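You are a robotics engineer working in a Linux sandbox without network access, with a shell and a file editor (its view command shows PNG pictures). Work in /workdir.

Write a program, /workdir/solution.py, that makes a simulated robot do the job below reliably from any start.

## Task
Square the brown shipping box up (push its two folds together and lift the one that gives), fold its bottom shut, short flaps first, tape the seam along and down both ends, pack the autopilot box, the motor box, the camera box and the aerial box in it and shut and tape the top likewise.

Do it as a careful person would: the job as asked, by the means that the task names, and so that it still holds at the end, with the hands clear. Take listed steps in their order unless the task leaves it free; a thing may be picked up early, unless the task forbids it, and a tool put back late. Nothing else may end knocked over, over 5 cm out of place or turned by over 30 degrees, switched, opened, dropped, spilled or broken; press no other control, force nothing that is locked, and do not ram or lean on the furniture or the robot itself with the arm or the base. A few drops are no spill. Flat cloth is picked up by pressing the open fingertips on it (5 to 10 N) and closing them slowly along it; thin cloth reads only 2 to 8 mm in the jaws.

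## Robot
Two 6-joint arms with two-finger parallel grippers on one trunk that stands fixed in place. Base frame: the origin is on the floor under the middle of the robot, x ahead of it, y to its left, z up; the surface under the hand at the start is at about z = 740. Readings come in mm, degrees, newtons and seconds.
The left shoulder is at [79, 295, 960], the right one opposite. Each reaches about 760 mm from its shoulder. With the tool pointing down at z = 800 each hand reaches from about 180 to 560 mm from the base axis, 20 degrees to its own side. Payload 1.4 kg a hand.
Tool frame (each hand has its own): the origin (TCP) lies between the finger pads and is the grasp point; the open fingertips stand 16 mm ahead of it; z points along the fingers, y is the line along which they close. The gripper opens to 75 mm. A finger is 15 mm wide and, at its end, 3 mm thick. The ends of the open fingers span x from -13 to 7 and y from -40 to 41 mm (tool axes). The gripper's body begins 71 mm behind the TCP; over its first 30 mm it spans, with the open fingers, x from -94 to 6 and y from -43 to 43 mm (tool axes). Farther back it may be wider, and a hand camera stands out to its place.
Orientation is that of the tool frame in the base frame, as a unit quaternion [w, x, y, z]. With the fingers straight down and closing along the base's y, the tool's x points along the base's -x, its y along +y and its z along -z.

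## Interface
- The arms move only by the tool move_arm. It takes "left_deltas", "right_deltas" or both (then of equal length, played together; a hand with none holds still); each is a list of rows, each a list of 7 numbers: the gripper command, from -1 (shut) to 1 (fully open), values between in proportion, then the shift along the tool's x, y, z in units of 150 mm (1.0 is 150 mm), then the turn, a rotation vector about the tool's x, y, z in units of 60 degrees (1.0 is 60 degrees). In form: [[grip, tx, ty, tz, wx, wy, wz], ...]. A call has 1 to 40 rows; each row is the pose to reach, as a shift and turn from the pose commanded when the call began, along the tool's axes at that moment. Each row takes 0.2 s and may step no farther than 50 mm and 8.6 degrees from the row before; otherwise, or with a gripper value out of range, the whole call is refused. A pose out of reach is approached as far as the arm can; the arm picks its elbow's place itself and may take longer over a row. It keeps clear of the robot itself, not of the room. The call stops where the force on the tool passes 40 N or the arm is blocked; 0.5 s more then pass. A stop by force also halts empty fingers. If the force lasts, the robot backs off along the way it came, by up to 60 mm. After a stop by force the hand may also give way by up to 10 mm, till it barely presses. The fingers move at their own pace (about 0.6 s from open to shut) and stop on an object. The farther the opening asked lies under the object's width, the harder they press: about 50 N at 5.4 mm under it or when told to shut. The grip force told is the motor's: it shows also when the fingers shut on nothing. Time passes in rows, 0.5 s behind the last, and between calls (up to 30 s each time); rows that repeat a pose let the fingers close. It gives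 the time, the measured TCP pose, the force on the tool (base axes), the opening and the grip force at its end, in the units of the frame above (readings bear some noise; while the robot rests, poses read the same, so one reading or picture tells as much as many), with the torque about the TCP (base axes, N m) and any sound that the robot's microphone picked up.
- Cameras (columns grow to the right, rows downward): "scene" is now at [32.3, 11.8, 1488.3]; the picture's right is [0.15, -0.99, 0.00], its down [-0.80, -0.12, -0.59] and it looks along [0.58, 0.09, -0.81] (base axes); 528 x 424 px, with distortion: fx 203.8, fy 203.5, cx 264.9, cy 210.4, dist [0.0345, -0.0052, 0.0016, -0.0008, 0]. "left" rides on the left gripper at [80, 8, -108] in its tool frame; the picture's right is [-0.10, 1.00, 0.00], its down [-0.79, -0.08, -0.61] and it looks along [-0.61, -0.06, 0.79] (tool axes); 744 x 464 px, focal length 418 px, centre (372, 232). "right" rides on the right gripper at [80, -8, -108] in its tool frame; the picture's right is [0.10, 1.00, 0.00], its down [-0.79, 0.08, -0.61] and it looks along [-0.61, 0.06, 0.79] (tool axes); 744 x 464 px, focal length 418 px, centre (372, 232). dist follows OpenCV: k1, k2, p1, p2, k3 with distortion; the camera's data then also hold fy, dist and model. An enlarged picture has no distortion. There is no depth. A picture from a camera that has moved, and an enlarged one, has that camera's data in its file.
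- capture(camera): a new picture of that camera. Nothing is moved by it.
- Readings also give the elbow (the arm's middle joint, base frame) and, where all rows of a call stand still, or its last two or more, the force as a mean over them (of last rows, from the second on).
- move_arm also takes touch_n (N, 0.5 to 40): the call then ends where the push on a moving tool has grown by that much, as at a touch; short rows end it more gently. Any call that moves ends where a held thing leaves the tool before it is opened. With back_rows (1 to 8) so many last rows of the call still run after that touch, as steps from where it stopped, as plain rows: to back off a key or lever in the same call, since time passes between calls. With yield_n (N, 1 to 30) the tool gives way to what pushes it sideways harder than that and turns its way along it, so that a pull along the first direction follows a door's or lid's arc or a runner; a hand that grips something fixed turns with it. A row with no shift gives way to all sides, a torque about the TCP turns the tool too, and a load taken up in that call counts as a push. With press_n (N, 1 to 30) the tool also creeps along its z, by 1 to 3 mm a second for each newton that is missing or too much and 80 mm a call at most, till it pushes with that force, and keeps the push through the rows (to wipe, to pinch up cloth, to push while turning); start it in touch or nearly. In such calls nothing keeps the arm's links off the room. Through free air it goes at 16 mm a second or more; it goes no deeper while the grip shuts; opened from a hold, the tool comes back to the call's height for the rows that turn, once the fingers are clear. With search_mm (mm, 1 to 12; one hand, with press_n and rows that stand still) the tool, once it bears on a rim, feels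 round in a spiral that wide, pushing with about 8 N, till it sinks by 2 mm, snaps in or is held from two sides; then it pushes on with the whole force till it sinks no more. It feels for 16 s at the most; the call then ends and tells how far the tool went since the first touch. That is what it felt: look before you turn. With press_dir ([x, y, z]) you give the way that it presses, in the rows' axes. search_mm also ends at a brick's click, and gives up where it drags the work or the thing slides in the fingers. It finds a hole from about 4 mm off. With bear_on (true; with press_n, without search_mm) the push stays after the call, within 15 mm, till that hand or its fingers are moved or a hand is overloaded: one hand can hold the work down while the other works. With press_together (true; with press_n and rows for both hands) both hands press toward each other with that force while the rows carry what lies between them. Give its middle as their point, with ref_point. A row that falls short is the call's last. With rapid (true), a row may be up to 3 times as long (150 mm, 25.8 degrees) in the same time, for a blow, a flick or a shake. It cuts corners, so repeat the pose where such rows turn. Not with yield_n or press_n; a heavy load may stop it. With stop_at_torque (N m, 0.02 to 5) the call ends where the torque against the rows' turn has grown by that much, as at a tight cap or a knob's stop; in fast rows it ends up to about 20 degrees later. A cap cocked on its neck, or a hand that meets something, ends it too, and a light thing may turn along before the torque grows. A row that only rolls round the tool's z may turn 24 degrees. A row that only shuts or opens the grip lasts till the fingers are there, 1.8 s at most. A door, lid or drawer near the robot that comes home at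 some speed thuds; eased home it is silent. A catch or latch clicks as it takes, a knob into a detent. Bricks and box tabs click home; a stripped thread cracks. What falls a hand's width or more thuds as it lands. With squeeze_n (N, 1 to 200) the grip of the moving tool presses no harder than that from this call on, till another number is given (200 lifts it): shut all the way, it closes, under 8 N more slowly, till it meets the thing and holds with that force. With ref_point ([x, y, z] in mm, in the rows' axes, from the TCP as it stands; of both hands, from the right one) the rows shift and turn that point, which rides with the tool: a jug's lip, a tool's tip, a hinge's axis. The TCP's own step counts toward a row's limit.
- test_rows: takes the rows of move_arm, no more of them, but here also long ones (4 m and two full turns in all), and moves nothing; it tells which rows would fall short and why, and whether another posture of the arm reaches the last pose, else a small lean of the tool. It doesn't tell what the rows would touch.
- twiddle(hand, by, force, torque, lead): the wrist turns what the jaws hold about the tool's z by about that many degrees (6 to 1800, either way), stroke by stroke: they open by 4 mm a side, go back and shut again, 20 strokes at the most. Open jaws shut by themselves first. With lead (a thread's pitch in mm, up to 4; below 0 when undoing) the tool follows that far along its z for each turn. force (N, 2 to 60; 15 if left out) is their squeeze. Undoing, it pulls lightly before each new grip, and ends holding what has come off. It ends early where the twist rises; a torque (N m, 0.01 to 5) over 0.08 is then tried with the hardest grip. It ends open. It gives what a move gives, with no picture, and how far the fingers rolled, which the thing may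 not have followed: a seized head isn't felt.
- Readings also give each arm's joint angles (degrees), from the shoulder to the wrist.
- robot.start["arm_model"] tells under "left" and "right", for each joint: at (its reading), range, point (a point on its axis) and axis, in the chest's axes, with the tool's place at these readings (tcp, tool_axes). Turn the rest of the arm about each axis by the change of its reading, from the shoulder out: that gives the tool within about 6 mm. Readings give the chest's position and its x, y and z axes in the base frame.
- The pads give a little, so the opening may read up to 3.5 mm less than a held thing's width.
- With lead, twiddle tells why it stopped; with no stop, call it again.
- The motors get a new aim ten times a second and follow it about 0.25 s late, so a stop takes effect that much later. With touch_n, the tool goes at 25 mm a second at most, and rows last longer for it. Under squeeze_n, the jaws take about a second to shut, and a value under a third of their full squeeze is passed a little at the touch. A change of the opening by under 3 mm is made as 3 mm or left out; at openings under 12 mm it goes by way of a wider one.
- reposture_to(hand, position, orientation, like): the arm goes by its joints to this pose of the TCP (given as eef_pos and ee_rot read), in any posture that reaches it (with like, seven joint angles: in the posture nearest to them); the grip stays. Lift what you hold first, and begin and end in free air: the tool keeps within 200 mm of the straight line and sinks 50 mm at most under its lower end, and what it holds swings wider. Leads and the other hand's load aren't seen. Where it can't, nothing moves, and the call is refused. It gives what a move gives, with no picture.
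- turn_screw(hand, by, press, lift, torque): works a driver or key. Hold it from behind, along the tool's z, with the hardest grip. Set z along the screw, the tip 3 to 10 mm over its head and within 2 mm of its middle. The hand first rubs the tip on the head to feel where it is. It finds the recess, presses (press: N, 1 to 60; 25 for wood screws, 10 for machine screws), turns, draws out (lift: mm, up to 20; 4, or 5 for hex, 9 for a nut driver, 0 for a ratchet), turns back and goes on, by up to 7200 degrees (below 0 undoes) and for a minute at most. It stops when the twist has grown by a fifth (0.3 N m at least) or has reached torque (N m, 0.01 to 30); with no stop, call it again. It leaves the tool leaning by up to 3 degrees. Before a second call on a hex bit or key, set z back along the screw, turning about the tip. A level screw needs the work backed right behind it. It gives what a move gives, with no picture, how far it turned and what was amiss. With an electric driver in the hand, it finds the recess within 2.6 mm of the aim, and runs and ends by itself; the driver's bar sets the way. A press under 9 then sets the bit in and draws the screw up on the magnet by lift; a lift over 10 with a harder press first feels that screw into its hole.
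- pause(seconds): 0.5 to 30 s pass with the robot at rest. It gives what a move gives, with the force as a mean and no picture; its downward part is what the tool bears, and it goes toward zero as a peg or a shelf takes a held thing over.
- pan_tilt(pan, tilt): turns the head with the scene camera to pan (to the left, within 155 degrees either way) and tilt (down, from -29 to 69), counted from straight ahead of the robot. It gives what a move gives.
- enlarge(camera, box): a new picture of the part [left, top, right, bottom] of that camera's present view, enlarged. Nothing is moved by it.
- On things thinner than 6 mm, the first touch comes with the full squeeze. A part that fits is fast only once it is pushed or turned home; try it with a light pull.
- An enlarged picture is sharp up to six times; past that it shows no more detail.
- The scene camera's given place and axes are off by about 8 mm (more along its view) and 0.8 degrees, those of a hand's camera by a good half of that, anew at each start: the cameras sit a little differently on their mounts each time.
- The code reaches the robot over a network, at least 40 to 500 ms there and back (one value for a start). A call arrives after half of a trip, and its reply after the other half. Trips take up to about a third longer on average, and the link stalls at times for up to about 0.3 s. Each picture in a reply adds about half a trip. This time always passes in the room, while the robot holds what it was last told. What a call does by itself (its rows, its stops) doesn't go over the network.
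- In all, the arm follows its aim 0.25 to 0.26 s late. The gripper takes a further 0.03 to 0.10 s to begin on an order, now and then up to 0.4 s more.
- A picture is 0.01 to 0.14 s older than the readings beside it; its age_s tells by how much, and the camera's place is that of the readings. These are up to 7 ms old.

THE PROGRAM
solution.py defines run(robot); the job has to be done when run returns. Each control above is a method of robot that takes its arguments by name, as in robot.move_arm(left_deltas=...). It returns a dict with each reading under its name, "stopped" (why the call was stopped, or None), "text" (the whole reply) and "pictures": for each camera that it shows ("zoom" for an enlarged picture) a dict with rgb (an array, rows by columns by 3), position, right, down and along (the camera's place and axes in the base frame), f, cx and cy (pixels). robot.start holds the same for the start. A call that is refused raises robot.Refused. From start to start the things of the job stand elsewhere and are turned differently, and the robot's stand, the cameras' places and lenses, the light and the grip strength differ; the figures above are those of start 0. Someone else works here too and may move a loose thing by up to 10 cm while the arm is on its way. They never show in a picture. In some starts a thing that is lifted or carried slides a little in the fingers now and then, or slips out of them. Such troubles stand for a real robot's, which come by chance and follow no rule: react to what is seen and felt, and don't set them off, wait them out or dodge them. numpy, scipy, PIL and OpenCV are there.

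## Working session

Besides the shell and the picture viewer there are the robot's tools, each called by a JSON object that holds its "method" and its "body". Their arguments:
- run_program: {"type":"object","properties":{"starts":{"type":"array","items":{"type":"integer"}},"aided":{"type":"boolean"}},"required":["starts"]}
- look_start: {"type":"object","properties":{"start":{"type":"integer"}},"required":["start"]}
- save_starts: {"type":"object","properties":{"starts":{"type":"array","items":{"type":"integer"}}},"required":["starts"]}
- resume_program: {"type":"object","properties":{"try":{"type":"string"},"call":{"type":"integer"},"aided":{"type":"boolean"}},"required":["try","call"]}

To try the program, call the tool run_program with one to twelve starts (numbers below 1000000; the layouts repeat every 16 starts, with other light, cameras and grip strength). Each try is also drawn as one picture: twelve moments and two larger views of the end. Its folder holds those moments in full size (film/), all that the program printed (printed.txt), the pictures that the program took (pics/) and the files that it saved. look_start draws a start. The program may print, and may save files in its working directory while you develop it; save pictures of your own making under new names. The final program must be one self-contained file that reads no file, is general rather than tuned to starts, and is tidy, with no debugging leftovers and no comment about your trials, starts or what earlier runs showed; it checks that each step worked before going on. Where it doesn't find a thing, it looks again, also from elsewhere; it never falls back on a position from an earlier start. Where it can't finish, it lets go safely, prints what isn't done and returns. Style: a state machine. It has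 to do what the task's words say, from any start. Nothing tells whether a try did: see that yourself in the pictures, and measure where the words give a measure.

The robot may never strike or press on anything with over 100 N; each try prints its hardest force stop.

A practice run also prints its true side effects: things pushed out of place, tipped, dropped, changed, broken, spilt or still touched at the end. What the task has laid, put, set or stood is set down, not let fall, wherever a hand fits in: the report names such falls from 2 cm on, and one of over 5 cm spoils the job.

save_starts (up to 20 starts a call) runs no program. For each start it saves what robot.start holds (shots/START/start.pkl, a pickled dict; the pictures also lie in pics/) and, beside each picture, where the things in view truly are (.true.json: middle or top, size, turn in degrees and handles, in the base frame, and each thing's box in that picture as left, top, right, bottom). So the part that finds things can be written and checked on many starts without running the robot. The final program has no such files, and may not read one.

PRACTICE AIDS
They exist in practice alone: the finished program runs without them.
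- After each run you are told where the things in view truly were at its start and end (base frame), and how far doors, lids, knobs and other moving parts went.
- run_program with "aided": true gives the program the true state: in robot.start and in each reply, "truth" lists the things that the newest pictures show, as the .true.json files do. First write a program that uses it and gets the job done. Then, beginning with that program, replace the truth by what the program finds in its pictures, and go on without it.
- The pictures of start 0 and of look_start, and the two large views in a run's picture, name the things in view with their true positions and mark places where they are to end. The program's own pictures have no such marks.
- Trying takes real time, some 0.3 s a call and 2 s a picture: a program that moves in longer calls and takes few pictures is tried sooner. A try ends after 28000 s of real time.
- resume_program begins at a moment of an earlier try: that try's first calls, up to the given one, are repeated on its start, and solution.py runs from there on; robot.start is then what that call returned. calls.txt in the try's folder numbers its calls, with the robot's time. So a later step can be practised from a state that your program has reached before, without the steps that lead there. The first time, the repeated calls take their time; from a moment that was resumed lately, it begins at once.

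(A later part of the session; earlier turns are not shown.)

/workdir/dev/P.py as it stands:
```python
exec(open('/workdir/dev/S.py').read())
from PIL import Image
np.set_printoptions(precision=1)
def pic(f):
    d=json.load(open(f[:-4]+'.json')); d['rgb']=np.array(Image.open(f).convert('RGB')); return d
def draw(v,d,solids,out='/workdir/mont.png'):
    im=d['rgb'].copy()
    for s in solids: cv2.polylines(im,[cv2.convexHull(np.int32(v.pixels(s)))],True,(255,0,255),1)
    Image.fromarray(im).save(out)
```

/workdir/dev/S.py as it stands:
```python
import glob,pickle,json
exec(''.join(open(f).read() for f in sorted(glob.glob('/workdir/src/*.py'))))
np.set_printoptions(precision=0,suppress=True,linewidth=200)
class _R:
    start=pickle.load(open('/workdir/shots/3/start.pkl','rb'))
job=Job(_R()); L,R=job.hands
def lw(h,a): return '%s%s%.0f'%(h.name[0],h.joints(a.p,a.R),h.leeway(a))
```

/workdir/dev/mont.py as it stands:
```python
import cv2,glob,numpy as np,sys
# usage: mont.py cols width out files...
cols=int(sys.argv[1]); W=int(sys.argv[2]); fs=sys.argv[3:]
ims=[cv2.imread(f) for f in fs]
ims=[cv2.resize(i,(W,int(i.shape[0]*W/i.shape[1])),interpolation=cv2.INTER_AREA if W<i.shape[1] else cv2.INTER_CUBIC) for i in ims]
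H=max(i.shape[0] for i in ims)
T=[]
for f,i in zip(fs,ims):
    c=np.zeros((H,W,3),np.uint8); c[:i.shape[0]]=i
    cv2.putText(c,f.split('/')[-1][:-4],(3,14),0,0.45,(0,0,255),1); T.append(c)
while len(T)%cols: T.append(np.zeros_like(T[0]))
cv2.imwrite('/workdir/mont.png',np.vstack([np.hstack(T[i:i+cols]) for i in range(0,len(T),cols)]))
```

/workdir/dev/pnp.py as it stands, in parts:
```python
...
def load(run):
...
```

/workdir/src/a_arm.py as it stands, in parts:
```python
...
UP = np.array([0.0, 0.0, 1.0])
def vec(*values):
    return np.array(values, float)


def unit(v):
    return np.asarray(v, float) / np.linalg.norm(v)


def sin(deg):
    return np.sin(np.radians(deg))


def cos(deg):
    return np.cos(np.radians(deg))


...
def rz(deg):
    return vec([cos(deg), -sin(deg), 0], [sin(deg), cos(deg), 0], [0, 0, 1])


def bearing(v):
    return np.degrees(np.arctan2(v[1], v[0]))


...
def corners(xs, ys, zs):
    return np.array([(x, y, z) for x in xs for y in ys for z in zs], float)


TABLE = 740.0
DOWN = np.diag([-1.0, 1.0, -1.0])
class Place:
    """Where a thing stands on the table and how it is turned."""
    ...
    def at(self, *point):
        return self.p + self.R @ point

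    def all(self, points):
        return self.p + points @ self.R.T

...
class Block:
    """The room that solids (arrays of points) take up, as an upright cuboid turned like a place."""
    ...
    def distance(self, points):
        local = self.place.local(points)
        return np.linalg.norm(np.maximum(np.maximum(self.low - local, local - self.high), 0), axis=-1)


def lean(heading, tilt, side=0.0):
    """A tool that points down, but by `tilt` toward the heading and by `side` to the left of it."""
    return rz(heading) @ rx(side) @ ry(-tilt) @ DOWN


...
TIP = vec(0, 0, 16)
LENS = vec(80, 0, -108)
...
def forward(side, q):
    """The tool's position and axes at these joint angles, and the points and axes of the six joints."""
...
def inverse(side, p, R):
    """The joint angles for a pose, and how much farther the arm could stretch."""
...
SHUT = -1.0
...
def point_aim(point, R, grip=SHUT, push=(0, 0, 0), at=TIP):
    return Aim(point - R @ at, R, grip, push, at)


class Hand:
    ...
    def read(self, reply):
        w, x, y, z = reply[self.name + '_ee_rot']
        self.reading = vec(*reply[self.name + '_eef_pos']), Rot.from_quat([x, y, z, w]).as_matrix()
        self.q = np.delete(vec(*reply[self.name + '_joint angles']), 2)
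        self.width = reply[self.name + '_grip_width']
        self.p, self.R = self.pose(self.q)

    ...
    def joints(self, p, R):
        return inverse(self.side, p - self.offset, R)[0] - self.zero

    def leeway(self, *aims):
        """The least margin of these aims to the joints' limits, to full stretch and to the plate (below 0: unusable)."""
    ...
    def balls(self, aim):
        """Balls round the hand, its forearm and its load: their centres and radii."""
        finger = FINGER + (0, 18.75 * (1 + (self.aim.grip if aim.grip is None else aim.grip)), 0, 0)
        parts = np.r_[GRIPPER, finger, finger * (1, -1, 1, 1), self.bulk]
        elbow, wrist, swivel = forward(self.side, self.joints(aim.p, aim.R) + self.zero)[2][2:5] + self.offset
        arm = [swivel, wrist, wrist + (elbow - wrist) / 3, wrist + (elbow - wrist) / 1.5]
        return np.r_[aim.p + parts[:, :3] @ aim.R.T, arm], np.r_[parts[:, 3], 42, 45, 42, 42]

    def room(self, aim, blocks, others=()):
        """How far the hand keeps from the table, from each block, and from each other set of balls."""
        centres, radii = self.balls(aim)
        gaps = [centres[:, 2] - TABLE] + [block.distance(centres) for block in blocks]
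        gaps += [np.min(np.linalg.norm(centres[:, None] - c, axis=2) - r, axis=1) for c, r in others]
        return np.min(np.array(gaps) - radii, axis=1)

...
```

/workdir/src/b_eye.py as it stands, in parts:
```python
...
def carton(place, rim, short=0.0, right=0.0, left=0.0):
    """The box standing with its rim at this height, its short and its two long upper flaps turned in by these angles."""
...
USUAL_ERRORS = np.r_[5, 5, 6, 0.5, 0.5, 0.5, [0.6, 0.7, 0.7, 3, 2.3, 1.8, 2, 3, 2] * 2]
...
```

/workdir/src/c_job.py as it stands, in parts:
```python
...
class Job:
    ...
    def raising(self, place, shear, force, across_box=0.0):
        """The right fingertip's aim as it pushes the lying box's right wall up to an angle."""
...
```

{"method": "run_program", "body": {"starts": [1,2,14,6,11]}}

```text
start 1: the program ran to its end; ended at 87 s after 90 calls; force stops 0; side effects: none; picture: runs/070_start1/film.png
truly, at the start (base frame, mm): autopilot box middle [307.0, 15.0, 755.0], turned -75.0 degrees; brown shipping box inside top [377.0, -313.0, 818.0], turned -1.0 degrees; motor box middle [243.0, -93.0, 760.0], turned -96.0 degrees; camera box middle [407.0, 35.0, 757.0], turned 126.0 degrees; aerial box middle [556.0, 53.0, 755.0], turned -120.0 degrees; brown shipping box left wall middle [343.0, -268.0, 748.0], turned to 2.0 degrees (shut 90.0, open 0.0); brown shipping box left bottom flap middle [341.0, -353.0, 748.0], turned to 0.0 degrees (shut 90.0, open 0.0); brown shipping box left top flap middle [344.0, -183.0, 748.0], turned to 0.0 degrees (shut 90.0, open 0.0); brown shipping box front bottom flap middle [376.0, -357.0, 742.0], turned to 0.0 degrees (shut 90.0, open 0.0); brown shipping box front top flap middle [379.0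, -179.0, 742.0], turned to 0.0 degrees (shut 90.0, open 0.0); brown shipping box back wall middle [528.0, -270.0, 751.0], turned to 178.0 degrees (shut 90.0, open 0.0); brown shipping box back bottom flap middle [526.0, -359.0, 751.0], turned to 0.0 degrees (shut 90.0, open 0.0); brown shipping box back top flap middle [529.0, -182.0, 751.0], turned to 0.0 degrees (shut 90.0, open 0.0); red tape gun middle [420.0, -653.0, 769.0], turned -20.0 degrees
truly, at the end (base frame, mm): brown shipping box middle [378.0, -268.0, 742.0], turned -1.0 degrees; autopilot box middle [307.0, 15.0, 755.0], turned -75.0 degrees; brown shipping box inside top [377.0, -313.0, 818.0], turned -1.0 degrees; motor box middle [243.0, -93.0, 760.0], turned -96.0 degrees; camera box middle [407.0, 35.0, 757.0], turned 126.0 degrees; aerial box middle [556.0, 53.0, 755.0], turned -120.0 degrees; brown shipping box left bottom flap middle [341.0, -353.0, 748.0], turned to 0.0 degrees (shut 90.0, open 0.0); brown shipping box front bottom flap middle [376.0, -357.0, 742.0], turned to 0.0 degrees (shut 90.0, open 0.0); brown shipping box left wall middle [343.0, -268.0, 748.0], turned to 2.0 degrees (shut 90.0, open 0.0); red tape gun middle [420.0, -653.0, 769.0], turned -20.0 degrees
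truly, parts that move: brown shipping box left wall turns from 90 (shut) to 0 (open) degrees: 2 at the start, 2 to 2 on the way, 2 at the end; brown shipping box left bottom flap turns from 90 (shut) to 0 (open) degrees: 0 at the start, 0 to 0 on the way, 0 at the end; brown shipping box left top flap turns from 90 (shut) to 0 (open) degrees: 0 at the start, 0 to 0 on the way, 0 at the end; brown shipping box front bottom flap turns from 90 (shut) to 0 (open) degrees: 0 at the start, 0 to 0 on the way, 0 at the end; brown shipping box front top flap turns from 90 (shut) to 0 (open) degrees: 0 at the start, 0 to 0 on the way, 0 at the end; brown shipping box back wall turns from 90 (shut) to 0 (open) degrees: 178 at the start, 178 to 178 on the way, 178 at the end; brown shipping box back bottom flap turns from 90 (shut) to 0 (open) degrees: 0 at the start, 0 to 0 on the way, 0 at the end; brown shipping box back top flap turns from 90 (shut) to 0 (open) degrees: 0 at the start, 0 to 0 on the way, 0 at the end

start 2: the program ran to its end; ended at 90 s after 92 calls; force stops 0; side effects: none; picture: runs/070_start2/film.png
truly, at the start (base frame, mm): brown shipping box middle [433.0, -257.0, 742.0], turned -90.0 degrees; autopilot box middle [479.0, 141.0, 755.0], turned -3.0 degrees; brown shipping box inside top [389.0, -258.0, 818.0], turned -90.0 degrees; motor box middle [324.0, 155.0, 760.0], turned 19.0 degrees; camera box middle [385.0, -77.0, 757.0], turned 33.0 degrees; aerial box middle [539.0, 46.0, 755.0], turned -146.0 degrees; brown shipping box left bottom flap middle [348.0, -223.0, 748.0], turned to 0.0 degrees (shut 90.0, open 0.0); brown shipping box front bottom flap middle [345.0, -258.0, 742.0], turned to 0.0 degrees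 (shut 90.0, open 0.0); brown shipping box left wall middle [433.0, -222.0, 748.0], turned to 2.0 degrees (shut 90.0, open 0.0); brown shipping box back bottom flap middle [346.0, -408.0, 751.0], turned to 0.0 degrees (shut 90.0, open 0.0); brown shipping box back wall middle [435.0, -407.0, 751.0], turned to 178.0 degrees (shut 90.0, open 0.0); brown shipping box left top flap middle [518.0, -221.0, 748.0], turned to 0.0 degrees (shut 90.0, open 0.0); brown shipping box front top flap middle [522.0, -257.0, 742.0], turned to 0.0 degrees (shut 90.0, open 0.0); brown shipping box back top flap middle [523.0, -406.0, 751.0], turned to 0.0 degrees (shut 90.0, open 0.0)
truly, at the end (base frame, mm): brown shipping box middle [433.0, -257.0, 742.0], turned -90.0 degrees; autopilot box middle [479.0, 141.0, 755.0], turned -3.0 degrees; brown shipping box inside top [389.0, -258.0, 818.0], turned -90.0 degrees; motor box middle [324.0, 155.0, 760.0], turned 19.0 degrees; camera box middle [385.0, -77.0, 757.0], turned 33.0 degrees; aerial box middle [539.0, 46.0, 755.0], turned -146.0 degrees; brown shipping box back bottom flap middle [346.0, -408.0, 751.0], turned to 0.0 degrees (shut 90.0, open 0.0); brown shipping box back wall middle [435.0, -407.0, 751.0], turned to 178.0 degrees (shut 90.0, open 0.0); brown shipping box front bottom flap middle [345.0, -258.0, 742.0], turned to 0.0 degrees (shut 90.0, open 0.0)
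truly, parts that move: brown shipping box left bottom flap turns from 90 (shut) to 0 (open) degrees: 0 at the start, 0 to 0 on the way, 0 at the end; brown shipping box front bottom flap turns from 90 (shut) to 0 (open) degrees: 0 at the start, 0 to 0 on the way, 0 at the end; brown shipping box left wall turns from 90 (shut) to 0 (open) degrees: 2 at the start, 2 to 2 on the way, 2 at the end; brown shipping box back bottom flap turns from 90 (shut) to 0 (open) degrees: 0 at the start, 0 to 0 on the way, 0 at the end; brown shipping box back wall turns from 90 (shut) to 0 (open) degrees: 178 at the start, 178 to 178 on the way, 178 at the end; brown shipping box left top flap turns from 90 (shut) to 0 (open) degrees: 0 at the start, 0 to 0 on the way, 0 at the end; brown shipping box front top flap turns from 90 (shut) to 0 (open) degrees: 0 at the start, 0 to 0 on the way, 0 at the end; brown shipping box back top flap turns from 90 (shut) to 0 (open) degrees: 0 at the start, 0 to 0 on the way, 0 at the end

start 14: the program ran to its end; ended at 119 s after 96 calls; force stops 0; side effects: none; picture: runs/070_start14/film.png
truly, at the start (base frame, mm): brown shipping box middle [536.0, -253.0, 742.0], turned -109.0 degrees; autopilot box middle [379.0, 40.0, 755.0], turned -156.0 degrees; brown shipping box inside top [494.0, -239.0, 818.0], turned -109.0 degrees; motor box middle [500.0, 53.0, 760.0], turned 118.0 degrees; camera box middle [338.0, -90.0, 757.0], turned -161.0 degrees; aerial box middle [565.0, 204.0, 755.0], turned -149.0 degrees; brown shipping box front bottom flap middle [452.0, -224.0, 742.0], turned to 0.0 degrees (shut 90.0, open 0.0); brown shipping box left bottom flap middle [467.0, -192.0, 748.0], turned to 0.0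 degrees (shut 90.0, open 0.0); brown shipping box back bottom flap middle [402.0, -365.0, 751.0], turned to 0.0 degrees (shut 90.0, open 0.0); brown shipping box left wall middle [547.0, -220.0, 748.0], turned to 2.0 degrees (shut 90.0, open 0.0); brown shipping box back wall middle [486.0, -395.0, 751.0], turned to 178.0 degrees (shut 90.0, open 0.0); brown shipping box left top flap middle [627.0, -249.0, 748.0], turned to 0.0 degrees (shut 90.0, open 0.0); brown shipping box front top flap middle [620.0, -283.0, 742.0], turned to 0.0 degrees (shut 90.0, open 0.0); brown shipping box back top flap middle [570.0, -424.0, 751.0], turned to 0.0 degrees (shut 90.0, open 0.0)
truly, at the end (base frame, mm): brown shipping box middle [536.0, -253.0, 742.0], turned -109.0 degrees; autopilot box middle [379.0, 40.0, 755.0], turned -156.0 degrees; brown shipping box inside top [494.0, -239.0, 818.0], turned -109.0 degrees; motor box middle [500.0, 53.0, 760.0], turned 118.0 degrees; camera box middle [338.0, -90.0, 757.0], turned -161.0 degrees; aerial box middle [565.0, 204.0, 755.0], turned -149.0 degrees; brown shipping box right bottom flap middle [394.0, -400.0, 744.0], turned to -0.0 degrees (shut 90.0, open 0.0); brown shipping box back bottom flap middle [402.0, -365.0, 751.0], turned to 0.0 degrees (shut 90.0, open 0.0)
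truly, parts that move: brown shipping box front bottom flap turns from 90 (shut) to 0 (open) degrees: 0 at the start, 0 to 0 on the way, 0 at the end; brown shipping box left bottom flap turns from 90 (shut) to 0 (open) degrees: 0 at the start, 0 to 0 on the way, 0 at the end; brown shipping box back bottom flap turns from 90 (shut) to 0 (open) degrees: 0 at the start, 0 to 0 on the way, 0 at the end; brown shipping box left wall turns from 90 (shut) to 0 (open) degrees: 2 at the start, 2 to 2 on the way, 2 at the end; brown shipping box back wall turns from 90 (shut) to 0 (open) degrees: 178 at the start, 178 to 178 on the way, 178 at the end; brown shipping box left top flap turns from 90 (shut) to 0 (open) degrees: 0 at the start, 0 to 0 on the way, 0 at the end; brown shipping box front top flap turns from 90 (shut) to 0 (open) degrees: 0 at the start, 0 to 0 on the way, 0 at the end; brown shipping box back top flap turns from 90 (shut) to 0 (open) degrees: 0 at the start, 0 to 0 on the way, 0 at the end

start 6: the program ran to its end; ended at 100 s after 95 calls; force stops 0; side effects: none; picture: runs/070_start6/film.png
truly, at the start (base frame, mm): brown shipping box middle [279.0, -163.0, 742.0], turned -76.0 degrees; autopilot box middle [461.0, -108.0, 755.0], turned 83.0 degrees; brown shipping box inside top [236.0, -174.0, 818.0], turned -76.0 degrees; motor box middle [404.0, 94.0, 760.0], turned 108.0 degrees; camera box middle [302.0, 110.0, 757.0], turned 57.0 degrees; aerial box middle [573.0, 82.0, 755.0], turned -11.0 degrees; brown shipping box back top flap middle [401.0, -288.0, 751.0], turned to 0.0 degrees (shut 90.0, open 0.0); brown shipping box back wall middle [314.0, -309.0, 751.0], turned to 178.0 degrees (shut 90.0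, open 0.0); brown shipping box back bottom flap middle [228.0, -330.0, 751.0], turned to 0.0 degrees (shut 90.0, open 0.0); brown shipping box front top flap middle [365.0, -143.0, 742.0], turned to 0.0 degrees (shut 90.0, open 0.0); brown shipping box left top flap middle [353.0, -109.0, 748.0], turned to 0.0 degrees (shut 90.0, open 0.0); brown shipping box left wall middle [271.0, -129.0, 748.0], turned to 2.0 degrees (shut 90.0, open 0.0); brown shipping box front bottom flap middle [193.0, -184.0, 742.0], turned to 0.0 degrees (shut 90.0, open 0.0); red tape gun middle [417.0, -525.0, 769.0], turned -4.0 degrees; brown shipping box left bottom flap middle [188.0, -149.0, 748.0], turned to 0.0 degrees (shut 90.0, open 0.0); leaflet middle [699.0, -212.0, 873.0], turned -78.0 degrees
truly, at the end (base frame, mm): brown shipping box middle [279.0, -163.0, 742.0], turned -76.0 degrees; autopilot box middle [461.0, -108.0, 755.0], turned 83.0 degrees; brown shipping box inside top [236.0, -174.0, 818.0], turned -76.0 degrees; motor box middle [404.0, 94.0, 760.0], turned 108.0 degrees; camera box middle [302.0, 110.0, 757.0], turned 57.0 degrees; aerial box middle [573.0, 82.0, 755.0], turned -11.0 degrees; brown shipping box back bottom flap middle [228.0, -330.0, 751.0], turned to 0.0 degrees (shut 90.0, open 0.0); brown shipping box back wall middle [314.0, -309.0, 751.0], turned to 178.0 degrees (shut 90.0, open 0.0); brown shipping box left top flap middle [353.0, -109.0, 748.0], turned to 0.0 degrees (shut 90.0, open 0.0); red tape gun middle [417.0, -525.0, 769.0], turned -4.0 degrees; brown shipping box front top flap middle [365.0, -143.0, 742.0], turned to 0.0 degrees (shut 90.0, open 0.0); brown shipping box front bottom flap middle [193.0, -184.0, 742.0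], turned to 0.0 degrees (shut 90.0, open 0.0); brown shipping box left wall middle [271.0, -129.0, 748.0], turned to 2.0 degrees (shut 90.0, open 0.0); brown shipping box left bottom flap middle [188.0, -149.0, 748.0], turned to 0.0 degrees (shut 90.0, open 0.0); brown shipping box back top flap middle [401.0, -288.0, 751.0], turned to 0.0 degrees (shut 90.0, open 0.0)
truly, parts that move: brown shipping box back top flap turns from 90 (shut) to 0 (open) degrees: 0 at the start, 0 to 0 on the way, 0 at the end; brown shipping box back wall turns from 90 (shut) to 0 (open) degrees: 178 at the start, 178 to 178 on the way, 178 at the end; brown shipping box back bottom flap turns from 90 (shut) to 0 (open) degrees: 0 at the start, 0 to 0 on the way, 0 at the end; brown shipping box front top flap turns from 90 (shut) to 0 (open) degrees: 0 at the start, 0 to 0 on the way, 0 at the end; brown shipping box left top flap turns from 90 (shut) to 0 (open) degrees: 0 at the start, 0 to 0 on the way, 0 at the end; brown shipping box left wall turns from 90 (shut) to 0 (open) degrees: 2 at the start, 2 to 2 on the way, 2 at the end; brown shipping box front bottom flap turns from 90 (shut) to 0 (open) degrees: 0 at the start, 0 to 0 on the way, 0 at the end; brown shipping box left bottom flap turns from 90 (shut) to 0 (open) degrees: 0 at the start, 0 to 0 on the way, 0 at the end

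start 11: the program ran to its end; ended at 105 s after 91 calls; force stops 0; side effects: none; picture: runs/070_start11/film.png
truly, at the start (base frame, mm): brown shipping box middle [420.0, -237.0, 742.0], turned -101.0 degrees; autopilot box middle [427.0, 19.0, 755.0], turned -172.0 degrees; brown shipping box inside top [377.0, -229.0, 818.0], turned -101.0 degrees; motor box middle [641.0, 4.0, 760.0], turned -121.0 degrees; camera box middle [499.0, 112.0, 757.0], turned 165.0 degrees; aerial box middle [611.0, 157.0, 755.0], turned -99.0 degrees; brown shipping box left bottom flap middle [343.0, -187.0, 748.0], turned to 0.0 degrees (shut 90.0, open 0.0); brown shipping box front bottom flap middle [333.0, -221.0, 742.0], turned to 0.0 degrees (shut 90.0, open 0.0); brown shipping box left wall middle [427.0, -203.0, 748.0], turned to 2.0 degrees (shut 90.0, open 0.0); brown shipping box back bottom flap middle [305.0, -368.0, 751.0], turned to 0.0 degrees (shut 90.0, open 0.0); brown shipping box left top flap middle [510.0, -218.0, 748.0], turned to 0.0 degrees (shut 90.0, open 0.0); brown shipping box back wall middle [392.0, -384.0, 751.0], turned to 178.0 degrees (shut 90.0, open 0.0); brown shipping box back top flap middle [480.0, -401.0, 751.0], turned to 0.0 degrees (shut 90.0, open 0.0)
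truly, at the end (base frame, mm): brown shipping box middle [420.0, -237.0, 742.0], turned -101.0 degrees; autopilot box middle [427.0, 19.0, 755.0], turned -172.0 degrees; brown shipping box inside top [377.0, -229.0, 818.0], turned -101.0 degrees; motor box middle [641.0, 4.0, 760.0], turned -121.0 degrees; camera box middle [499.0, 112.0, 757.0], turned 165.0 degrees; aerial box middle [611.0, 157.0, 755.0], turned -99.0 degrees; brown shipping box back bottom flap middle [305.0, -368.0, 751.0], turned to 0.0 degrees (shut 90.0, open 0.0); brown shipping box back wall middle [392.0, -384.0, 751.0], turned to 178.0 degrees (shut 90.0, open 0.0); brown shipping box front bottom flap middle [333.0, -221.0, 742.0], turned to 0.0 degrees (shut 90.0, open 0.0)
truly, parts that move: brown shipping box left bottom flap turns from 90 (shut) to 0 (open) degrees: 0 at the start, 0 to 0 on the way, 0 at the end; brown shipping box front bottom flap turns from 90 (shut) to 0 (open) degrees: 0 at the start, 0 to 0 on the way, 0 at the end; brown shipping box left wall turns from 90 (shut) to 0 (open) degrees: 2 at the start, 2 to 2 on the way, 2 at the end; brown shipping box back bottom flap turns from 90 (shut) to 0 (open) degrees: 0 at the start, 0 to 0 on the way, 0 at the end; brown shipping box left top flap turns from 90 (shut) to 0 (open) degrees: 0 at the start, 0 to 0 on the way, 0 at the end; brown shipping box back wall turns from 90 (shut) to 0 (open) degrees: 178 at the start, 178 to 178 on the way, 178 at the end; brown shipping box back top flap turns from 90 (shut) to 0 (open) degrees: 0 at the start, 0 to 0 on the way, 0 at the end; brown shipping box front top flap turns from 90 (shut) to 0 (open) degrees: 0 at the start, 0 to 0 on the way, 0 at the end
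```

```bash
cd /workdir; for s in 1 2 14 6 11; do echo "-- $s"; grep -h "  cal\|see #" runs/070_start$s/log.txt | cut -c1-330; done; for s in 1 2 14 6 11; do echo "-- $s"; grep -B1 "^STOP" runs/070_start$s/log.txt; done; grep "^[0-9]" runs/070_start14/log.txt | awk 'NR%2==0'
```

```text
-- 1
 see #30 tape ok [0.84] (421 -651 341) 
 see #32 shipping ok [0.91] (529 -269 179) [2 76] 
 see #33 autopilot ok [0.98] (309 16 -75) 
 see #34 motor ok [0.97] (244 -93 84) 
 see #35 camera ok [0.93] (408 34 -54) 
 see #36 aerial ok [0.93] (557 52 60) 
-- 2
 see #30 tape ok [0.89] (457 -632 13) 
 see #32 shipping ok [0.91] (430 -259 270) [2 76] 
 see #33 autopilot ok [0.98] (479 143 -3) 
 see #34 motor ok [0.93] (324 159 20) 
 see #35 camera ok [0.92] (384 -75 30) 
 see #36 aerial ok [0.94] (539 47 33) 
-- 14
 see #30 tape ok [0.86] (616 -632 -4) 
 see #32 shipping ok [0.89] (540 -254 250) [2 76] 
 see #33 autopilot ok [0.93] (383 39 24) 
 see #34 motor ok [0.91] (504 52 112) 
 see #35 camera ok [0.93] (341 -90 18) 
 see #36 aerial ok [0.91] (570 204 30) 
-- 6
 see #30 tape ok [0.87] (420 -531 -2) 
 see #32 shipping ok [0.77, 0.78] (288 -164 282) [2 76] 
 see #33 autopilot ok [0.96] (462 -109 83) 
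 see #34 motor ok [0.96] (405 94 109) 
 see #35 camera ok [0.92] (302 110 56) 
 see #36 aerial ok [0.92] (574 81 -10) 
-- 11
 see #30 tape ok [0.9] (587 -622 32) 
 see #32 shipping ok [0.9] (423 -238 259) [2 76] 
 see #33 autopilot ok [0.94] (428 19 8) 
 see #34 motor ok [0.86] (646 6 -22) 
 see #35 camera ok [0.95] (501 114 168) 
 see #36 aerial ok [0.92] (613 159 81) 
-- 1
-- 2
-- 14
-- 6
-- 11
 TEXT #90 left hand out of reach, approached as far as the arm can: row 1 (row 1: the arm would meet the robot's body; short by 9.0 mm and 2.0 degrees)
STOP 19 it would meet the robot d109 [0 3.8 1.4 18.7 4.9 -3.1]
42 -90 10 d50 [-0.1 1.5 1.1 7.5 2.3 -1.3] [2 1 7]
42 -90 12 d60 [-0.1 2.1 1.2 8.8 2.9 -1.7] [1 0 7]
42 -90 14 d70 [0 2.4 1.3 10.7 3.5 -1.6] [2 -1 10]
42 -90 16 d82 [-0.1 2.8 1.5 12.4 4.2 -1.9] [0 0 13]
42 -90 18 d94 [-0.1 3.3 1.8 13.8 4.7 -2.3] [0 0 14]
42 -90 20 d106 [-0.1 3.8 2 15.6 5.3 -2.6] [-2 0 16]
42 -90 22 d118 [-0.2 4.2 2.3 17.3 5.9 -2.9] [-1 -1 18]
42 -90 24 d117 [-0.1 4.2 2.3 17.2 5.9 -2.9] [0 -1 19]
20 0 10 d29 [0 1.5 0.8 3.3 0.1 0 ] [2 -1 4]
20 0 14 d42 [0 2.4 1.5 4.1 0 0.1] [2 0 8]
20 0 18 d54 [0 3.3 2 5 0.1 0 ] [0 -1 11]
20 0 22 d68 [0 4.2 2.4 6 0.1 0.1] [3 0 16]
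52 -90 10 d57 [0.1 2.2 0.5 9.6 2.9 -1.6] [-3 0 10]
52 -90 16 d93 [0.2 3.6 0.9 15.3 5 -2.5] [-4 0 20]
52 -90 22 d117 [0.1 4.3 1.2 19.7 6.2 -3.3] [-4 1 20]
```

```bash
cd /workdir; for s in 1 2 14 6 11; do grep -h "^ cal " runs/070_start$s/log.txt | cut -c1-420; done; grep -B2 "blocked" runs/06[1-7]*/log.txt | grep -v '!!' | cut -c1-260 | sed 's/runs.//; s/log.txt//' | head -50
```

```text
 cal 15 shift [-0.8 1.3 7.2] twist [-0.7 -0.3 0.9] zero [0.2 0.2 0.6 5.3 0.5 -1.6] [-0.2 -0.1 0.4 -0.1 -1.1 -3.2] off [27.3 -0.9 -2.2] [1.2 -0.8 0.1] res [0 -3 -2 -1 -1 0 0 0 -1 0 2 -3 0 -2 1 0 -1 0 0 1 0 -1 1 1 -1 3 0 1 1 2]
 cal 16 shift [2.1 -4.1 0.8] twist [-0.3 -0.2 -0.1] zero [-0.1 0 0.5 1.1 -2.5 -2.7] [0 -0.1 0.2 -1.1 -0.3 -1.2] off [7.8 7.1 0.5] [-4 -0.8 0.7] res [1 -2 1 -1 0 0 0 -1 -1 -1 1 0 -18 -14 -1 0 1 -1 1 0 0 0 -1 0 0 2 -2 1 1 3 1 2]
 cal 16 shift [-3.7 1.8 -2.9] twist [0.4 0.8 -0.4] zero [-0.2 -0.3 0.4 -0.6 -0.9 -1.3] [0.5 0.1 0.3 3.6 3.5 -1.6] off [-0.6 1.5 -0.2] [17.3 6.9 -2.3] res [0 -1 -1 -2 -1 0 1 0 -1 0 1 0 -1 0 1 -2 1 0 0 0 0 -1 -1 1 1 1 -3 1 1 1 0 2]
 cal 16 shift [-1 -2.3 0.3] twist [0.1 0.2 -0.5] zero [-0.4 -0.4 0.1 -0.7 -2.6 0.9] [0.1 0.1 0.6 1.9 0.2 -1.8] off [-3.5 7.5 -2 ] [12.1 1 0.7] res [-1 -1 0 0 -1 0 0 0 0 0 19 -13 0 0 -1 -1 1 0 0 -1 -1 -2 0 1 2 1 -1 0 2 1 1 1]
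 cal 16 shift [0.3 -3.6 2.4] twist [-0.3 -0.1 -0.3] zero [0.3 -0.1 0.5 0.6 1.6 -1.1] [0 0 0.5 2.6 -0.8 -2.5] off [5.4 -1.7 0.4] [14.3 -0.6 -0.9] res [-1 0 0 -1 0 0 0 1 -1 0 1 -1 -1 -1 0 -1 1 0 0 0 1 0 0 0 2 0 -2 2 0 1 1 2]
063_start3/- .tape_end:1482 #279 t482 R[311 29 947] e[-2 -1 2] r1 F[0 0 -3] w22 
063_start3/- .tape_end:1483 #280 t485 L[468 -18 964] e[-1 -2 1] r0 F[-1 1 0] w0 
063_start3/: .tape_end:1484 #281 t488 L[471 -23 928] e[0 0 0] r0 F[1 0 1] w0 STOP stopped in row 9 (left hand): the arm was blocked (hand on something outside); the commanded pose is now the measured one
--
066_start3/- .long_flaps:1340 #178 t326 L[345 -74 960] e[1 2 -3] r1 F[-1 2 0] w48 
066_start3/- .long_flaps:1342 #180 t329 L[345 -77 963] e[1 -1 0] r0 F[-1 3 0] w3 
066_start3/: .long_flaps:1345 #181 t332 L[358 -58 965] e[0 0 0] r0 F[-1 0 1] w3 STOP stopped in row 10 (left hand): the arm was blocked; the commanded pose is now the measured one
--
067_start3/- .overbend:1210 #100 t168 L[381 -24 757] e[-1 0 -1] r0 F[-2 1 3] w0 
067_start3/- .overbend:1212 #102 t170 L[386 -30 743] e[4 -6 9] r2 F[-2 3 7] w0 
067_start3/: .overbend:1214 #103 t172 L[388 -33 749] e[0 0 0] r0 F[-1 0 0] w0 STOP stopped in row 3 (left hand): the arm was blocked; the commanded pose is now the measured one
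--
067_start3/- .overbend:1210 #113 t189 L[418 -22 758] e[-1 1 0] r0 F[-3 2 1] w0 
067_start3/- .overbend:1212 #115 t191 L[424 -27 743] e[5 -4 9] r2 F[-3 2 7] w0 
067_start3/: .overbend:1214 #116 t193 L[425 -29 748] e[0 0 0] r0 F[0 -1 -1] w0 STOP stopped in row 3 (left hand): the arm was blocked; the commanded pose is now the measured one
--
067_start3/- .overbend:1210 #126 t209 L[457 -28 759] e[1 -1 1] r0 F[-3 2 3] w0 
067_start3/- .overbend:1212 #128 t212 L[460 -31 743] e[4 -4 9] r1 F[-4 3 5] w0 
067_start3/: .overbend:1214 #129 t214 L[461 -35 748] e[0 0 0] r0 F[0 0 0] w0 STOP stopped in row 3 (left hand): the arm was blocked; the commanded pose is now the measured one
--
067_start9/- .overbend:1210 #110 t178 L[380 -32 756] e[-2 2 -2] r0 F[-3 2 1] w0 
067_start9/- .overbend:1212 #112 t180 L[383 -36 737] e[1 -2 3] r0 F[-2 2 5] w0 
067_start9/: .overbend:1214 #113 t182 L[386 -39 740] e[0 0 0] r0 F[0 0 0] w0 STOP stopped in row 3 (left hand): the arm was blocked; the commanded pose is now the measured one
--
067_start9/- .overbend:1210 #123 t197 L[410 -35 756] e[-4 0 -2] r1 F[-3 0 3] w0 
067_start9/- .overbend:1212 #127 t201 L[417 -34 737] e[3 0 3] r1 F[-4 3 7] w0 
067_start9/: .overbend:1214 #128 t203 L[419 -36 740] e[0 0 0] r0 F[0 0 1] w0 STOP stopped in row 3 (left hand): the arm was blocked (hand on something outside); the commanded pose is now the measured one
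--
067_start9/- .overbend:1210 #159 t259 L[481 -42 757] e[-4 -3 -1] r1 F[-4 1 3] w0 
067_start9/- .overbend:1212 #162 t262 L[488 -37 738] e[3 2 4] r0 F[-4 2 5] w0 
067_start9/: .overbend:1214 #163 t263 L[489 -40 741] e[0 0 0] r0 F[0 0 0] w0 STOP stopped in row 3 (left hand): the arm was blocked (hand on something outside); the commanded pose is now the measured one
--
067_start9/- .overbend:1210 #173 t278 L[518 -51 757] e[-5 0 -1] r1 F[-5 2 2] w0 
067_start9/- .overbend:1212 #177 t282 L[525 -49 738] e[3 2 4] r0 F[-5 3 5] w0 
067_start9/: .overbend:1214 #178 t284 L[526 -52 741] e[0 0 0] r0 F[1 -1 -1] w0 STOP stopped in row 3 (left hand): the arm was blocked; the commanded pose is now the measured one
```

```bash
cd /workdir; cat > dev/fit5.py <<'E'
exec(open('/workdir/dev/P.py').read())
D={s:pickle.load(open(f'runs/070_start{s}/cal.pkl','rb')) for s in (1,2,14,6,11)}
REF={1:([0.3,0.1,0.5,5.1,-0.4,-0.5],[-0.1,-0.5,0.9,-0.9,-1.6,-2.1]),2:([-0.8,0.3,-0.3,1.6,-3.4,-2.9],[-0.2,0.5,0.7,-1.1,-0.5,1.4]),14:([0,-0.5,0.5,-1.3,-1.2,0.5],[0.9,0,-0.3,4.2,3.4,-0.4])}
AH={s:inverse(s,vec(400,300*s,800),DOWN)[0] for s in (1,-1)}
def mis(x,g,d,raw=False):
    tw=Rot.from_rotvec(np.radians(x[3:6])).as_matrix(); E=[]
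    for v,side,q,px in d:
        z,rest=np.split(x[6:].reshape(2,9)[int(side<0)],[6]); off=rest+vec(400,300*side,800)-forward(side,AH[side]+z)[0]
        p,R=forward(side,q+z+g[4:10])[:2]; off=off-(forward(side,AH[side]+g[4:10])[0]-vec(400,300*side,800))*g[10]
        pt=p+R@(TIP+g[:3]*(1,side,1))+off; dd=unit(pt-v['origin']); pt=pt+g[3]*unit(R[:,2]-dd*(R[:,2]@dd))
        seen=(pt-v['origin']-x[:3])@tw@v['axes']; E.append((seen[:2]-(px-v['centre'])*seen[2]/v['f'])/1.3)
    if raw: return np.array(E)*1.3
    return np.r_[np.ravel([e/(1+e@e/4)**0.3 for e in E]),x/USUAL_ERRORS]
for name,gs in (('tip',[5,5,5,3]+[1e-3]*7),('none',[1e-3]*11)):
    def f(y):
        g=y[:11]*gs; X=y[11:].reshape(-1,24)
        return np.concatenate([mis(x,g,d) for x,d in zip(X,D.values())]+[y[:11]])
    r=least_squares(f,np.zeros(11+24*5)); y=r.x; g=y[:11]*gs; X=y[11:].reshape(-1,24); print(name,round(r.cost),g)
    for x,s in zip(X,D):
        if s in REF: print(s,x[6:12]-REF[s][0],x[15:21]-REF[s][1],'rest',x[12:15],x[21:])
    print(np.median([mis(x,g,d,True) for x,d in zip(X,D.values()) if len(d)==16],axis=0).ravel())
E
python3 dev/fit5.py; python3 dev/mont.py 6 310 $(ls runs/070_start2/pics/*zoom.png | head -16)
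```

```text
tip 67 [ 0.8  2.2 -4.6  3.3  0.   0.   0.  -0.  -0.  -0.   0. ]
1 [ 0.1  0.2 -0.2  0.2  1.   0.3] [-0.   0.5 -0.6  0.7  0.6 -0.1] rest [ 0.9 -0.4 -0.2] [-0.4 -0.4 -0.9]
2 [ 0.9 -0.2  0.5 -0.3  0.8  1.3] [ 0.4 -0.7 -0.6  0.1  0.3 -0.9] rest [ 0.3  0.8 -0. ] [-0.5  0.9 -0.2]
14 [ 0.   0.2 -0.3  0.6  0.3  0.1] [-0.1  0.   0.3 -0.4  0.3  0.1] rest [ 0.4 -0.7 -0.2] [0.4 0.  0.3]
[-0.5 -0.6  0.4 -0.8 -0.7 -0.1  0.6  0.2  0.   0.   0.4 -0.  -0.2  0.1 -1.1 -0.3  0.8  0.2  0.1  0.2 -0.2 -0.3 -0.4  0.2  0.7  0.3 -1.4 -0.6  0.5  0.3  0.7  0.6]
none 83 [ 0.  0. -0. -0. -0. -0.  0.  0.  0. -0.  0.]
1 [-0.1  0.1  0.2  0.1  0.9 -1.5] [-0.1  0.4 -0.4  0.7  0.4 -1.8] rest [ 0.9  1.3 -0. ] [-0.7 -2.  -0.9]
2 [ 0.7 -0.3  0.8 -0.5  0.8 -0.5] [ 0.2 -0.6 -0.4 -0.1  0.3 -2.9] rest [0.2 2.9 0.1] [-0.5 -1.2 -0.2]
14 [-0.1  0.2 -0.1  0.6  0.2 -2. ] [-0.2  0.   0.5 -0.5  0.2 -1.7] rest [ 0.3  1.1 -0.1] [ 0.3 -1.8  0.3]
[-0.4 -1.  -0.1 -1.1 -0.5 -0.1  0.3  0.3 -0.3 -0.2  0.8 -0.5 -0.9 -0.2 -0.5 -0.7  0.6 -0.2  0.2 -0.2 -0.  -0.4 -0.6  0.2  1.5  1.3 -1.8  0.5  1.   0.9  0.6  1.4]
```

View /workdir/mont.png

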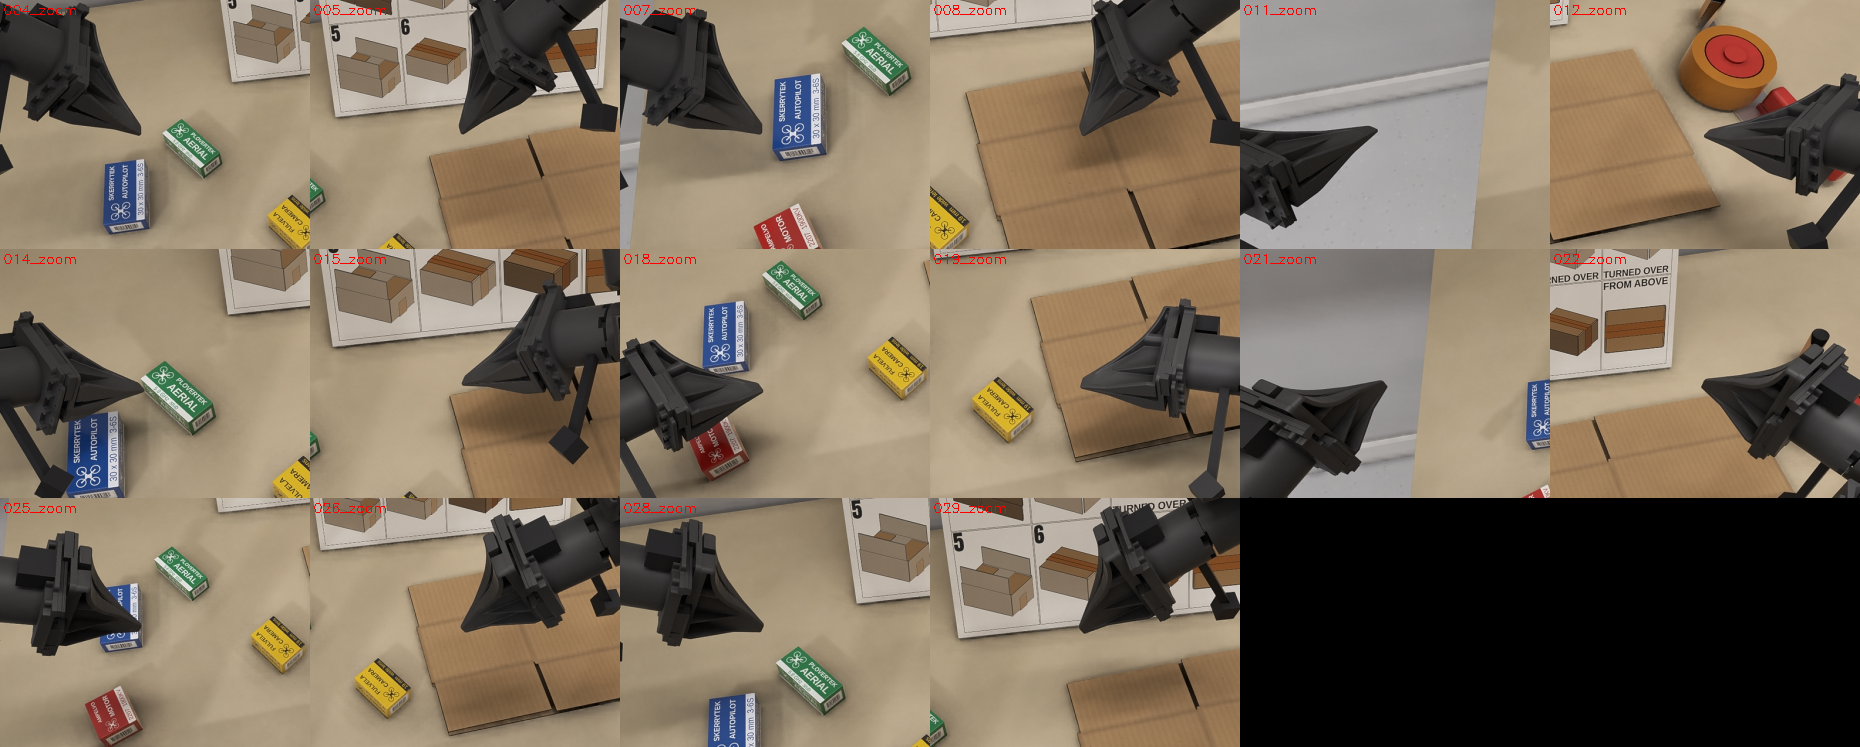

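```bash
cd /workdir; cat > dev/G.py <<'E'
exec(open('/workdir/dev/S.py').read())
def _box(x,y,z,n=7): return corners(np.linspace(*x,n),np.linspace(*y,n),np.linspace(*z,3))
def hand_pts(a,h):
    w=18.75*(1+a.grip)
    fing=np.concatenate([_box((-10-70*s**1.2,5),(-(w+3+22*s),w+3+22*s),(16-87*s,16-87*s),3) for s in np.linspace(.25,1,6)])
    cyl=np.array([(-44+36*cos(t),36*sin(t),z) for t in range(0,360,30) for z in (-105,-135,-170)])
    cam=np.r_[LENS+(0,8*h.side,0)+_box((-20,20),(-20,20),(-20,20),3),np.linspace((-10,0,-150),LENS,5)]
    return a.p+np.r_[_box((-94,6),(-50,50),(-101,-71)),fing,cyl,cam]@a.R.T
def clear(a,h,place,solids): 
    P=hand_pts(a,h); return min(Block(place,[s]).distance(P).min() for s in solids)
E
cat > dev/t2.py <<'E'
exec(open('/workdir/dev/G.py').read())
def push(place,rim,angle,v,side,off=3.,radius=58.):
    aims={}
    for h in (L,R):
        inward = place.R[:, 0] * h.side
        along, across = inward * sin(angle) + UP * cos(angle), inward * cos(angle) - UP * sin(angle)
        tip = place.at(0, v, rim - 4) - inward * 108 + along * radius - across * off
        Rr = lean(bearing(inward), np.interp(angle, [0, 90, 135, 160], [50, 33, 20, 14]), side * h.side)
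        aims[h] = point_aim(tip, Rr, SHUT)
    return aims
for v,side in ((-5,15),(0,0),(12,6),(20,10),(28,15)):
    out=[]
    for x,y,yaw,rim in ((365,-20,-90,177),(418,-25,-90,177),(465,-25,-90,177),(418,-25,-105,177),(418,-25,-75,177),(390,15,-90,104.5)):
        pl=Place(x,y,yaw); S=carton(pl,rim); lee=[];cl=[];gp=[]
        for ang,off,rad in [(0,50,62)]+[(a,3,58) for a in (0,22,45,68,90,112,133,152)]+[(15,20,85)]:
            A=push(pl,rim,ang,v,side,off,rad)
            lee+=[h.leeway(A[h]) for h in A]; cl+=[clear(A[h],h,pl,[S[2],S[4]]) for h in A]; gp+=[L.room(A[L],[],[R.balls(A[R])])[1]]
        out.append('%.0f/%.0f/%.0f'%(min(lee),min(cl),min(gp)))
    print(v,side,*out)
print('pin')
res=[]
for v,tilt,hd,roll,u in product((-88,-96,-104),(42,48,54,60),(90,80,65,50),(-90,0,90,-45),(0,25,-25)):
    m=[]
    for pl in (Place(448,-50,-90),Place(470,-50,-90),Place(440,-60,-96),Place(440,-40,-84)):
        tool=lean(pl.yaw+hd,tilt)@rz(roll); A=[point_aim(pl.at(u,vv,z),tool) for vv,z in ((v,2),(v,18),(-140,50))]
        walls=[pl.all(corners((-110+150*cos(a)*s,),(-125,125),(150*sin(a)*s,))) for a in (45,90,115,140) for s in np.linspace(0,1,12)]
        walls+=[pl.all(corners((110+150*cos(a)*s,),(-125,125),(150*sin(a)*s,))) for a in (45,90,115,140) for s in np.linspace(0,1,12)]
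        walls+=[pl.all(corners((-110+150*cos(a),110+150*cos(a)),(-125,125),(150*sin(a),))) for a in range(45,141,5)]
        rr=min(L.room(A[0],[],[R.balls(job.raising(pl,a,0,-25))])[1] for a in (90,120,140))
        m.append((L.leeway(*A),clear(A[0],L,pl,walls),hand_pts(A[0],L)[:,2].min()-TABLE,rr))
    m=np.min(m,axis=0); res.append((min(m[0]*2,m[1],m[2]+3,m[3]/2),v,tilt,hd,roll,u,m))
for r in sorted(res,key=lambda r:-r[0])[:12]: print(*r)
print([r for r in res if r[1:6]==(-88,42,65,-90,0)])
E
python3 dev/t2.py
```

```text
-5 15 31/0/26 28/0/26 21/0/26 16/0/26 5/0/26 33/0/26
0 0 19/25/26 15/25/26 9/25/26 -5/25/26 -13/25/26 27/25/26
12 6 26/21/26 19/21/26 11/21/26 3/21/26 -5/21/26 29/21/26
20 10 29/18/26 21/18/26 13/18/26 9/18/26 -0/18/26 31/18/26
28 15 31/18/26 23/18/26 16/18/26 11/18/26 7/18/26 32/18/26
pin
6.654182034347755 -104 48 90 90 -25 [ 3. 10. 10. 71.]
6.204244930198584 -96 48 80 90 25 [ 3.  7. 10. 68.]
5.955887043505868 -104 42 80 90 25 [16.  6. 12. 60.]
5.755085280897454 -96 48 90 90 25 [ 5.  6. 10. 58.]
5.252638740803322 -104 42 90 90 25 [18.  5. 12. 52.]
3.692430539318631 -104 42 90 90 -25 [22.  4. 12. 57.]
3.6919886814953315 -96 42 90 90 -25 [27.  4. 12. 50.]
3.6919886814953315 -104 42 80 90 0 [18.  4. 12. 66.]
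3.6919886814953315 -104 42 80 90 -25 [19.  4. 12. 73.]
3.459935258154641 -104 42 90 90 0 [20.  3. 12. 52.]
3.2870014196290747 -96 42 90 90 0 [23.  3. 12. 45.]
2.7001833130504593 -104 48 90 90 0 [ 1.  9. 10. 66.]
[(np.float64(-15.174605349173277), -88, 42, 65, -90, 0, array([-8.,  0., 12., 80.]))]
```

```bash
cd /workdir; cat > dev/t2.py <<'E'
exec(open('/workdir/dev/G.py').read())
res=[]
PL=(Place(448,-50,-90),Place(470,-50,-90),Place(442,-60,-95),Place(442,-40,-85))
W={}
for pl in PL:
    w=[pl.all(corners((e+150*cos(a)*s,),(-125,125),(150*sin(a)*s,))) for e in (-110,110) for a in (45,70,90,115,138) for s in np.linspace(0.2,1,9)]
    w+=[pl.all(corners((-110+150*cos(a),110+150*cos(a)),(-125,125),(150*sin(a),))) for a in range(45,139,8)]
    W[pl]=[Block(pl,[s]) for s in w]
for v,tilt,hd,roll,u in product((-106,),(40,45,50,55),(100,90,80,70),(-105,-90,75,90,105,120),(0,25)):
    m=[]
    for pl in PL:
        tool=lean(pl.yaw+hd,tilt)@rz(roll); A=[point_aim(pl.at(u,vv,z),tool) for vv,z in ((v,2),(v,18),(-135,45))]
        lee=L.leeway(*A)
        if lee<3: m=None; break
        P=hand_pts(A[0],L)
        m.append((lee,min(b.distance(P).min() for b in W[pl]),P[:,2].min()-TABLE,min(L.room(A[0],[],[R.balls(job.raising(pl,a,0,-25))])[1] for a in (90,120,140))))
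    if m: m=np.min(m,axis=0); res.append((round(min(m[0]*1.5,m[1],m[3]/2)),v,tilt,hd,roll,u,m,L.joints(A[0].p,A[0].R)))
for r in sorted(res,key=lambda r:-r[0])[:10]: print(*r)
E
python3 dev/t2.py
```

```text
9 -106 45 90 90 0 [11.  9. 11. 62.] [ 69.  53.  95.  17. 133. -22.]
9 -106 45 80 90 25 [ 7.  9. 11. 70.] [ 70.  52.  98.   7. 130. -33.]
8 -106 45 100 105 0 [ 6.  9.  7. 59.] [ 70.  60.  82.  33. 135. -22.]
8 -106 45 90 90 25 [10.  8. 11. 61.] [ 70.  57.  86.  23. 133. -20.]
8 -106 45 80 90 0 [ 8.  8. 11. 77.] [ 69.  49. 106.   2. 130. -34.]
8 -106 45 70 90 25 [ 7.  8. 11. 79.] [ 70.  49. 108.  -6. 125. -45.]
7 -106 45 70 75 0 [20.  7. 11. 69.] [ 68.  44. 114. -10. 124. -32.]
6 -106 45 100 105 25 [ 4.  8.  7. 62.] [ 71.  65.  71.  40. 135. -21.]
6 -106 50 80 75 0 [ 4. 13.  9. 75.] [ 70.  49. 108.  -3. 134. -21.]
6 -106 50 70 75 0 [ 4. 12.  9. 79.] [ 69.  46. 117. -18. 128. -34.]
```

```bash
cd /workdir; grep -h "hand #" runs/067_start{6,10,15,5,7}/log.txt | cut -c1-120 | head -30; ls runs/067_start10/pics/*left.png | head -8
```

```text
 hand #33 camera [0.94] vs scene (18 31 -2) err(17 26 -4) dz [-26]
 hand #42 camera [0.93] vs scene (18 31 -2) err(17 26 -4) dz [-27]
 hand #52 camera [0.94] vs scene (18 30 -3) err(16 25 -5) dz [-26]
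 hand #62 camera [0.94] vs scene (18 32 -6) err(17 27 -7) dz [-28]
 hand #72 camera [0.94] vs scene (18 28 -4) err(16 25 -5) dz [-24]
 hand #86 motor [0.99] vs scene (6 -2 -5) err(4 -6 -5) dz [-4]
 hand #101 motor [0.97] vs scene (3 -1 -6) err(3 -6 -4) dz [-6]
 hand #114 aerial [0.99] vs scene (15 1 -4) err(14 -3 -3) dz [-4]
 hand #130 autopilot [0.97] vs scene (0 -10 -3) err(0 -15 -3) dz [-1]
 hand #33 autopilot [0.89] vs scene (10 -7 0) err(9 -5 0) dz [-13]
 hand #47 aerial [0.97] vs scene (5 -7 -4) err(2 -5 -2) dz [-6]
 hand #60 camera [0.95] vs scene (22 -13 -1) err(19 -12 0) dz [-32]
 hand #69 camera [0.95] vs scene (21 -14 -1) err(19 -13 0) dz [-30]
 hand #79 camera [0.95] vs scene (22 -13 -1) err(19 -12 0) dz [-30]
 hand #88 camera [0.95] vs scene (22 -14 -1) err(19 -13 0) dz [-31]
 hand #98 camera [0.95] vs scene (21 -13 -1) err(19 -12 0) dz [-30]
 hand #108 camera [0.95] vs scene (22 -12 -1) err(19 -11 0) dz [-31]
 hand #118 camera [0.95] vs scene (18 -12 -2) err(16 -11 0) dz [-27]
 hand #33 autopilot [0.99] vs scene (2 8 0) err(0 8 0) dz [-2]
 hand #49 camera [0.96] vs scene (18 12 5) err(19 12 3) dz [-34]
 hand #59 camera [0.96] vs scene (21 15 4) err(21 14 2) dz [-36]
 hand #69 camera [0.96] vs scene (20 13 5) err(21 13 3) dz [-35]
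 hand #79 camera [0.96] vs scene (19 15 5) err(20 14 3) dz [-33]
 hand #88 camera [0.96] vs scene (20 14 4) err(21 13 3) dz [-35]
 hand #98 camera [0.96] vs scene (18 12 5) err(19 12 3) dz [-32]
 hand #108 camera [0.96] vs scene (21 16 4) err(21 15 3) dz [-35]
 hand #33 autopilot [0.94] vs scene (7 5 3) err(1 9 3) dz [-4]
 hand #49 motor [0.97] vs scene (11 -4 2) err(5 4 3) dz [-12]
 hand #64 motor [0.97] vs scene (12 -5 2) err(4 1 2) dz [-12]
 hand #77 motor [0.97] vs scene (11 -3 2) err(4 3 3) dz [-12]
runs/067_start10/pics/000_left.png
runs/067_start10/pics/036_left.png
runs/067_start10/pics/054_left.png
runs/067_start10/pics/070_left.png
runs/067_start10/pics/081_left.png
runs/067_start10/pics/094_left.png
runs/067_start10/pics/104_left.png
runs/067_start10/pics/116_left.png
```

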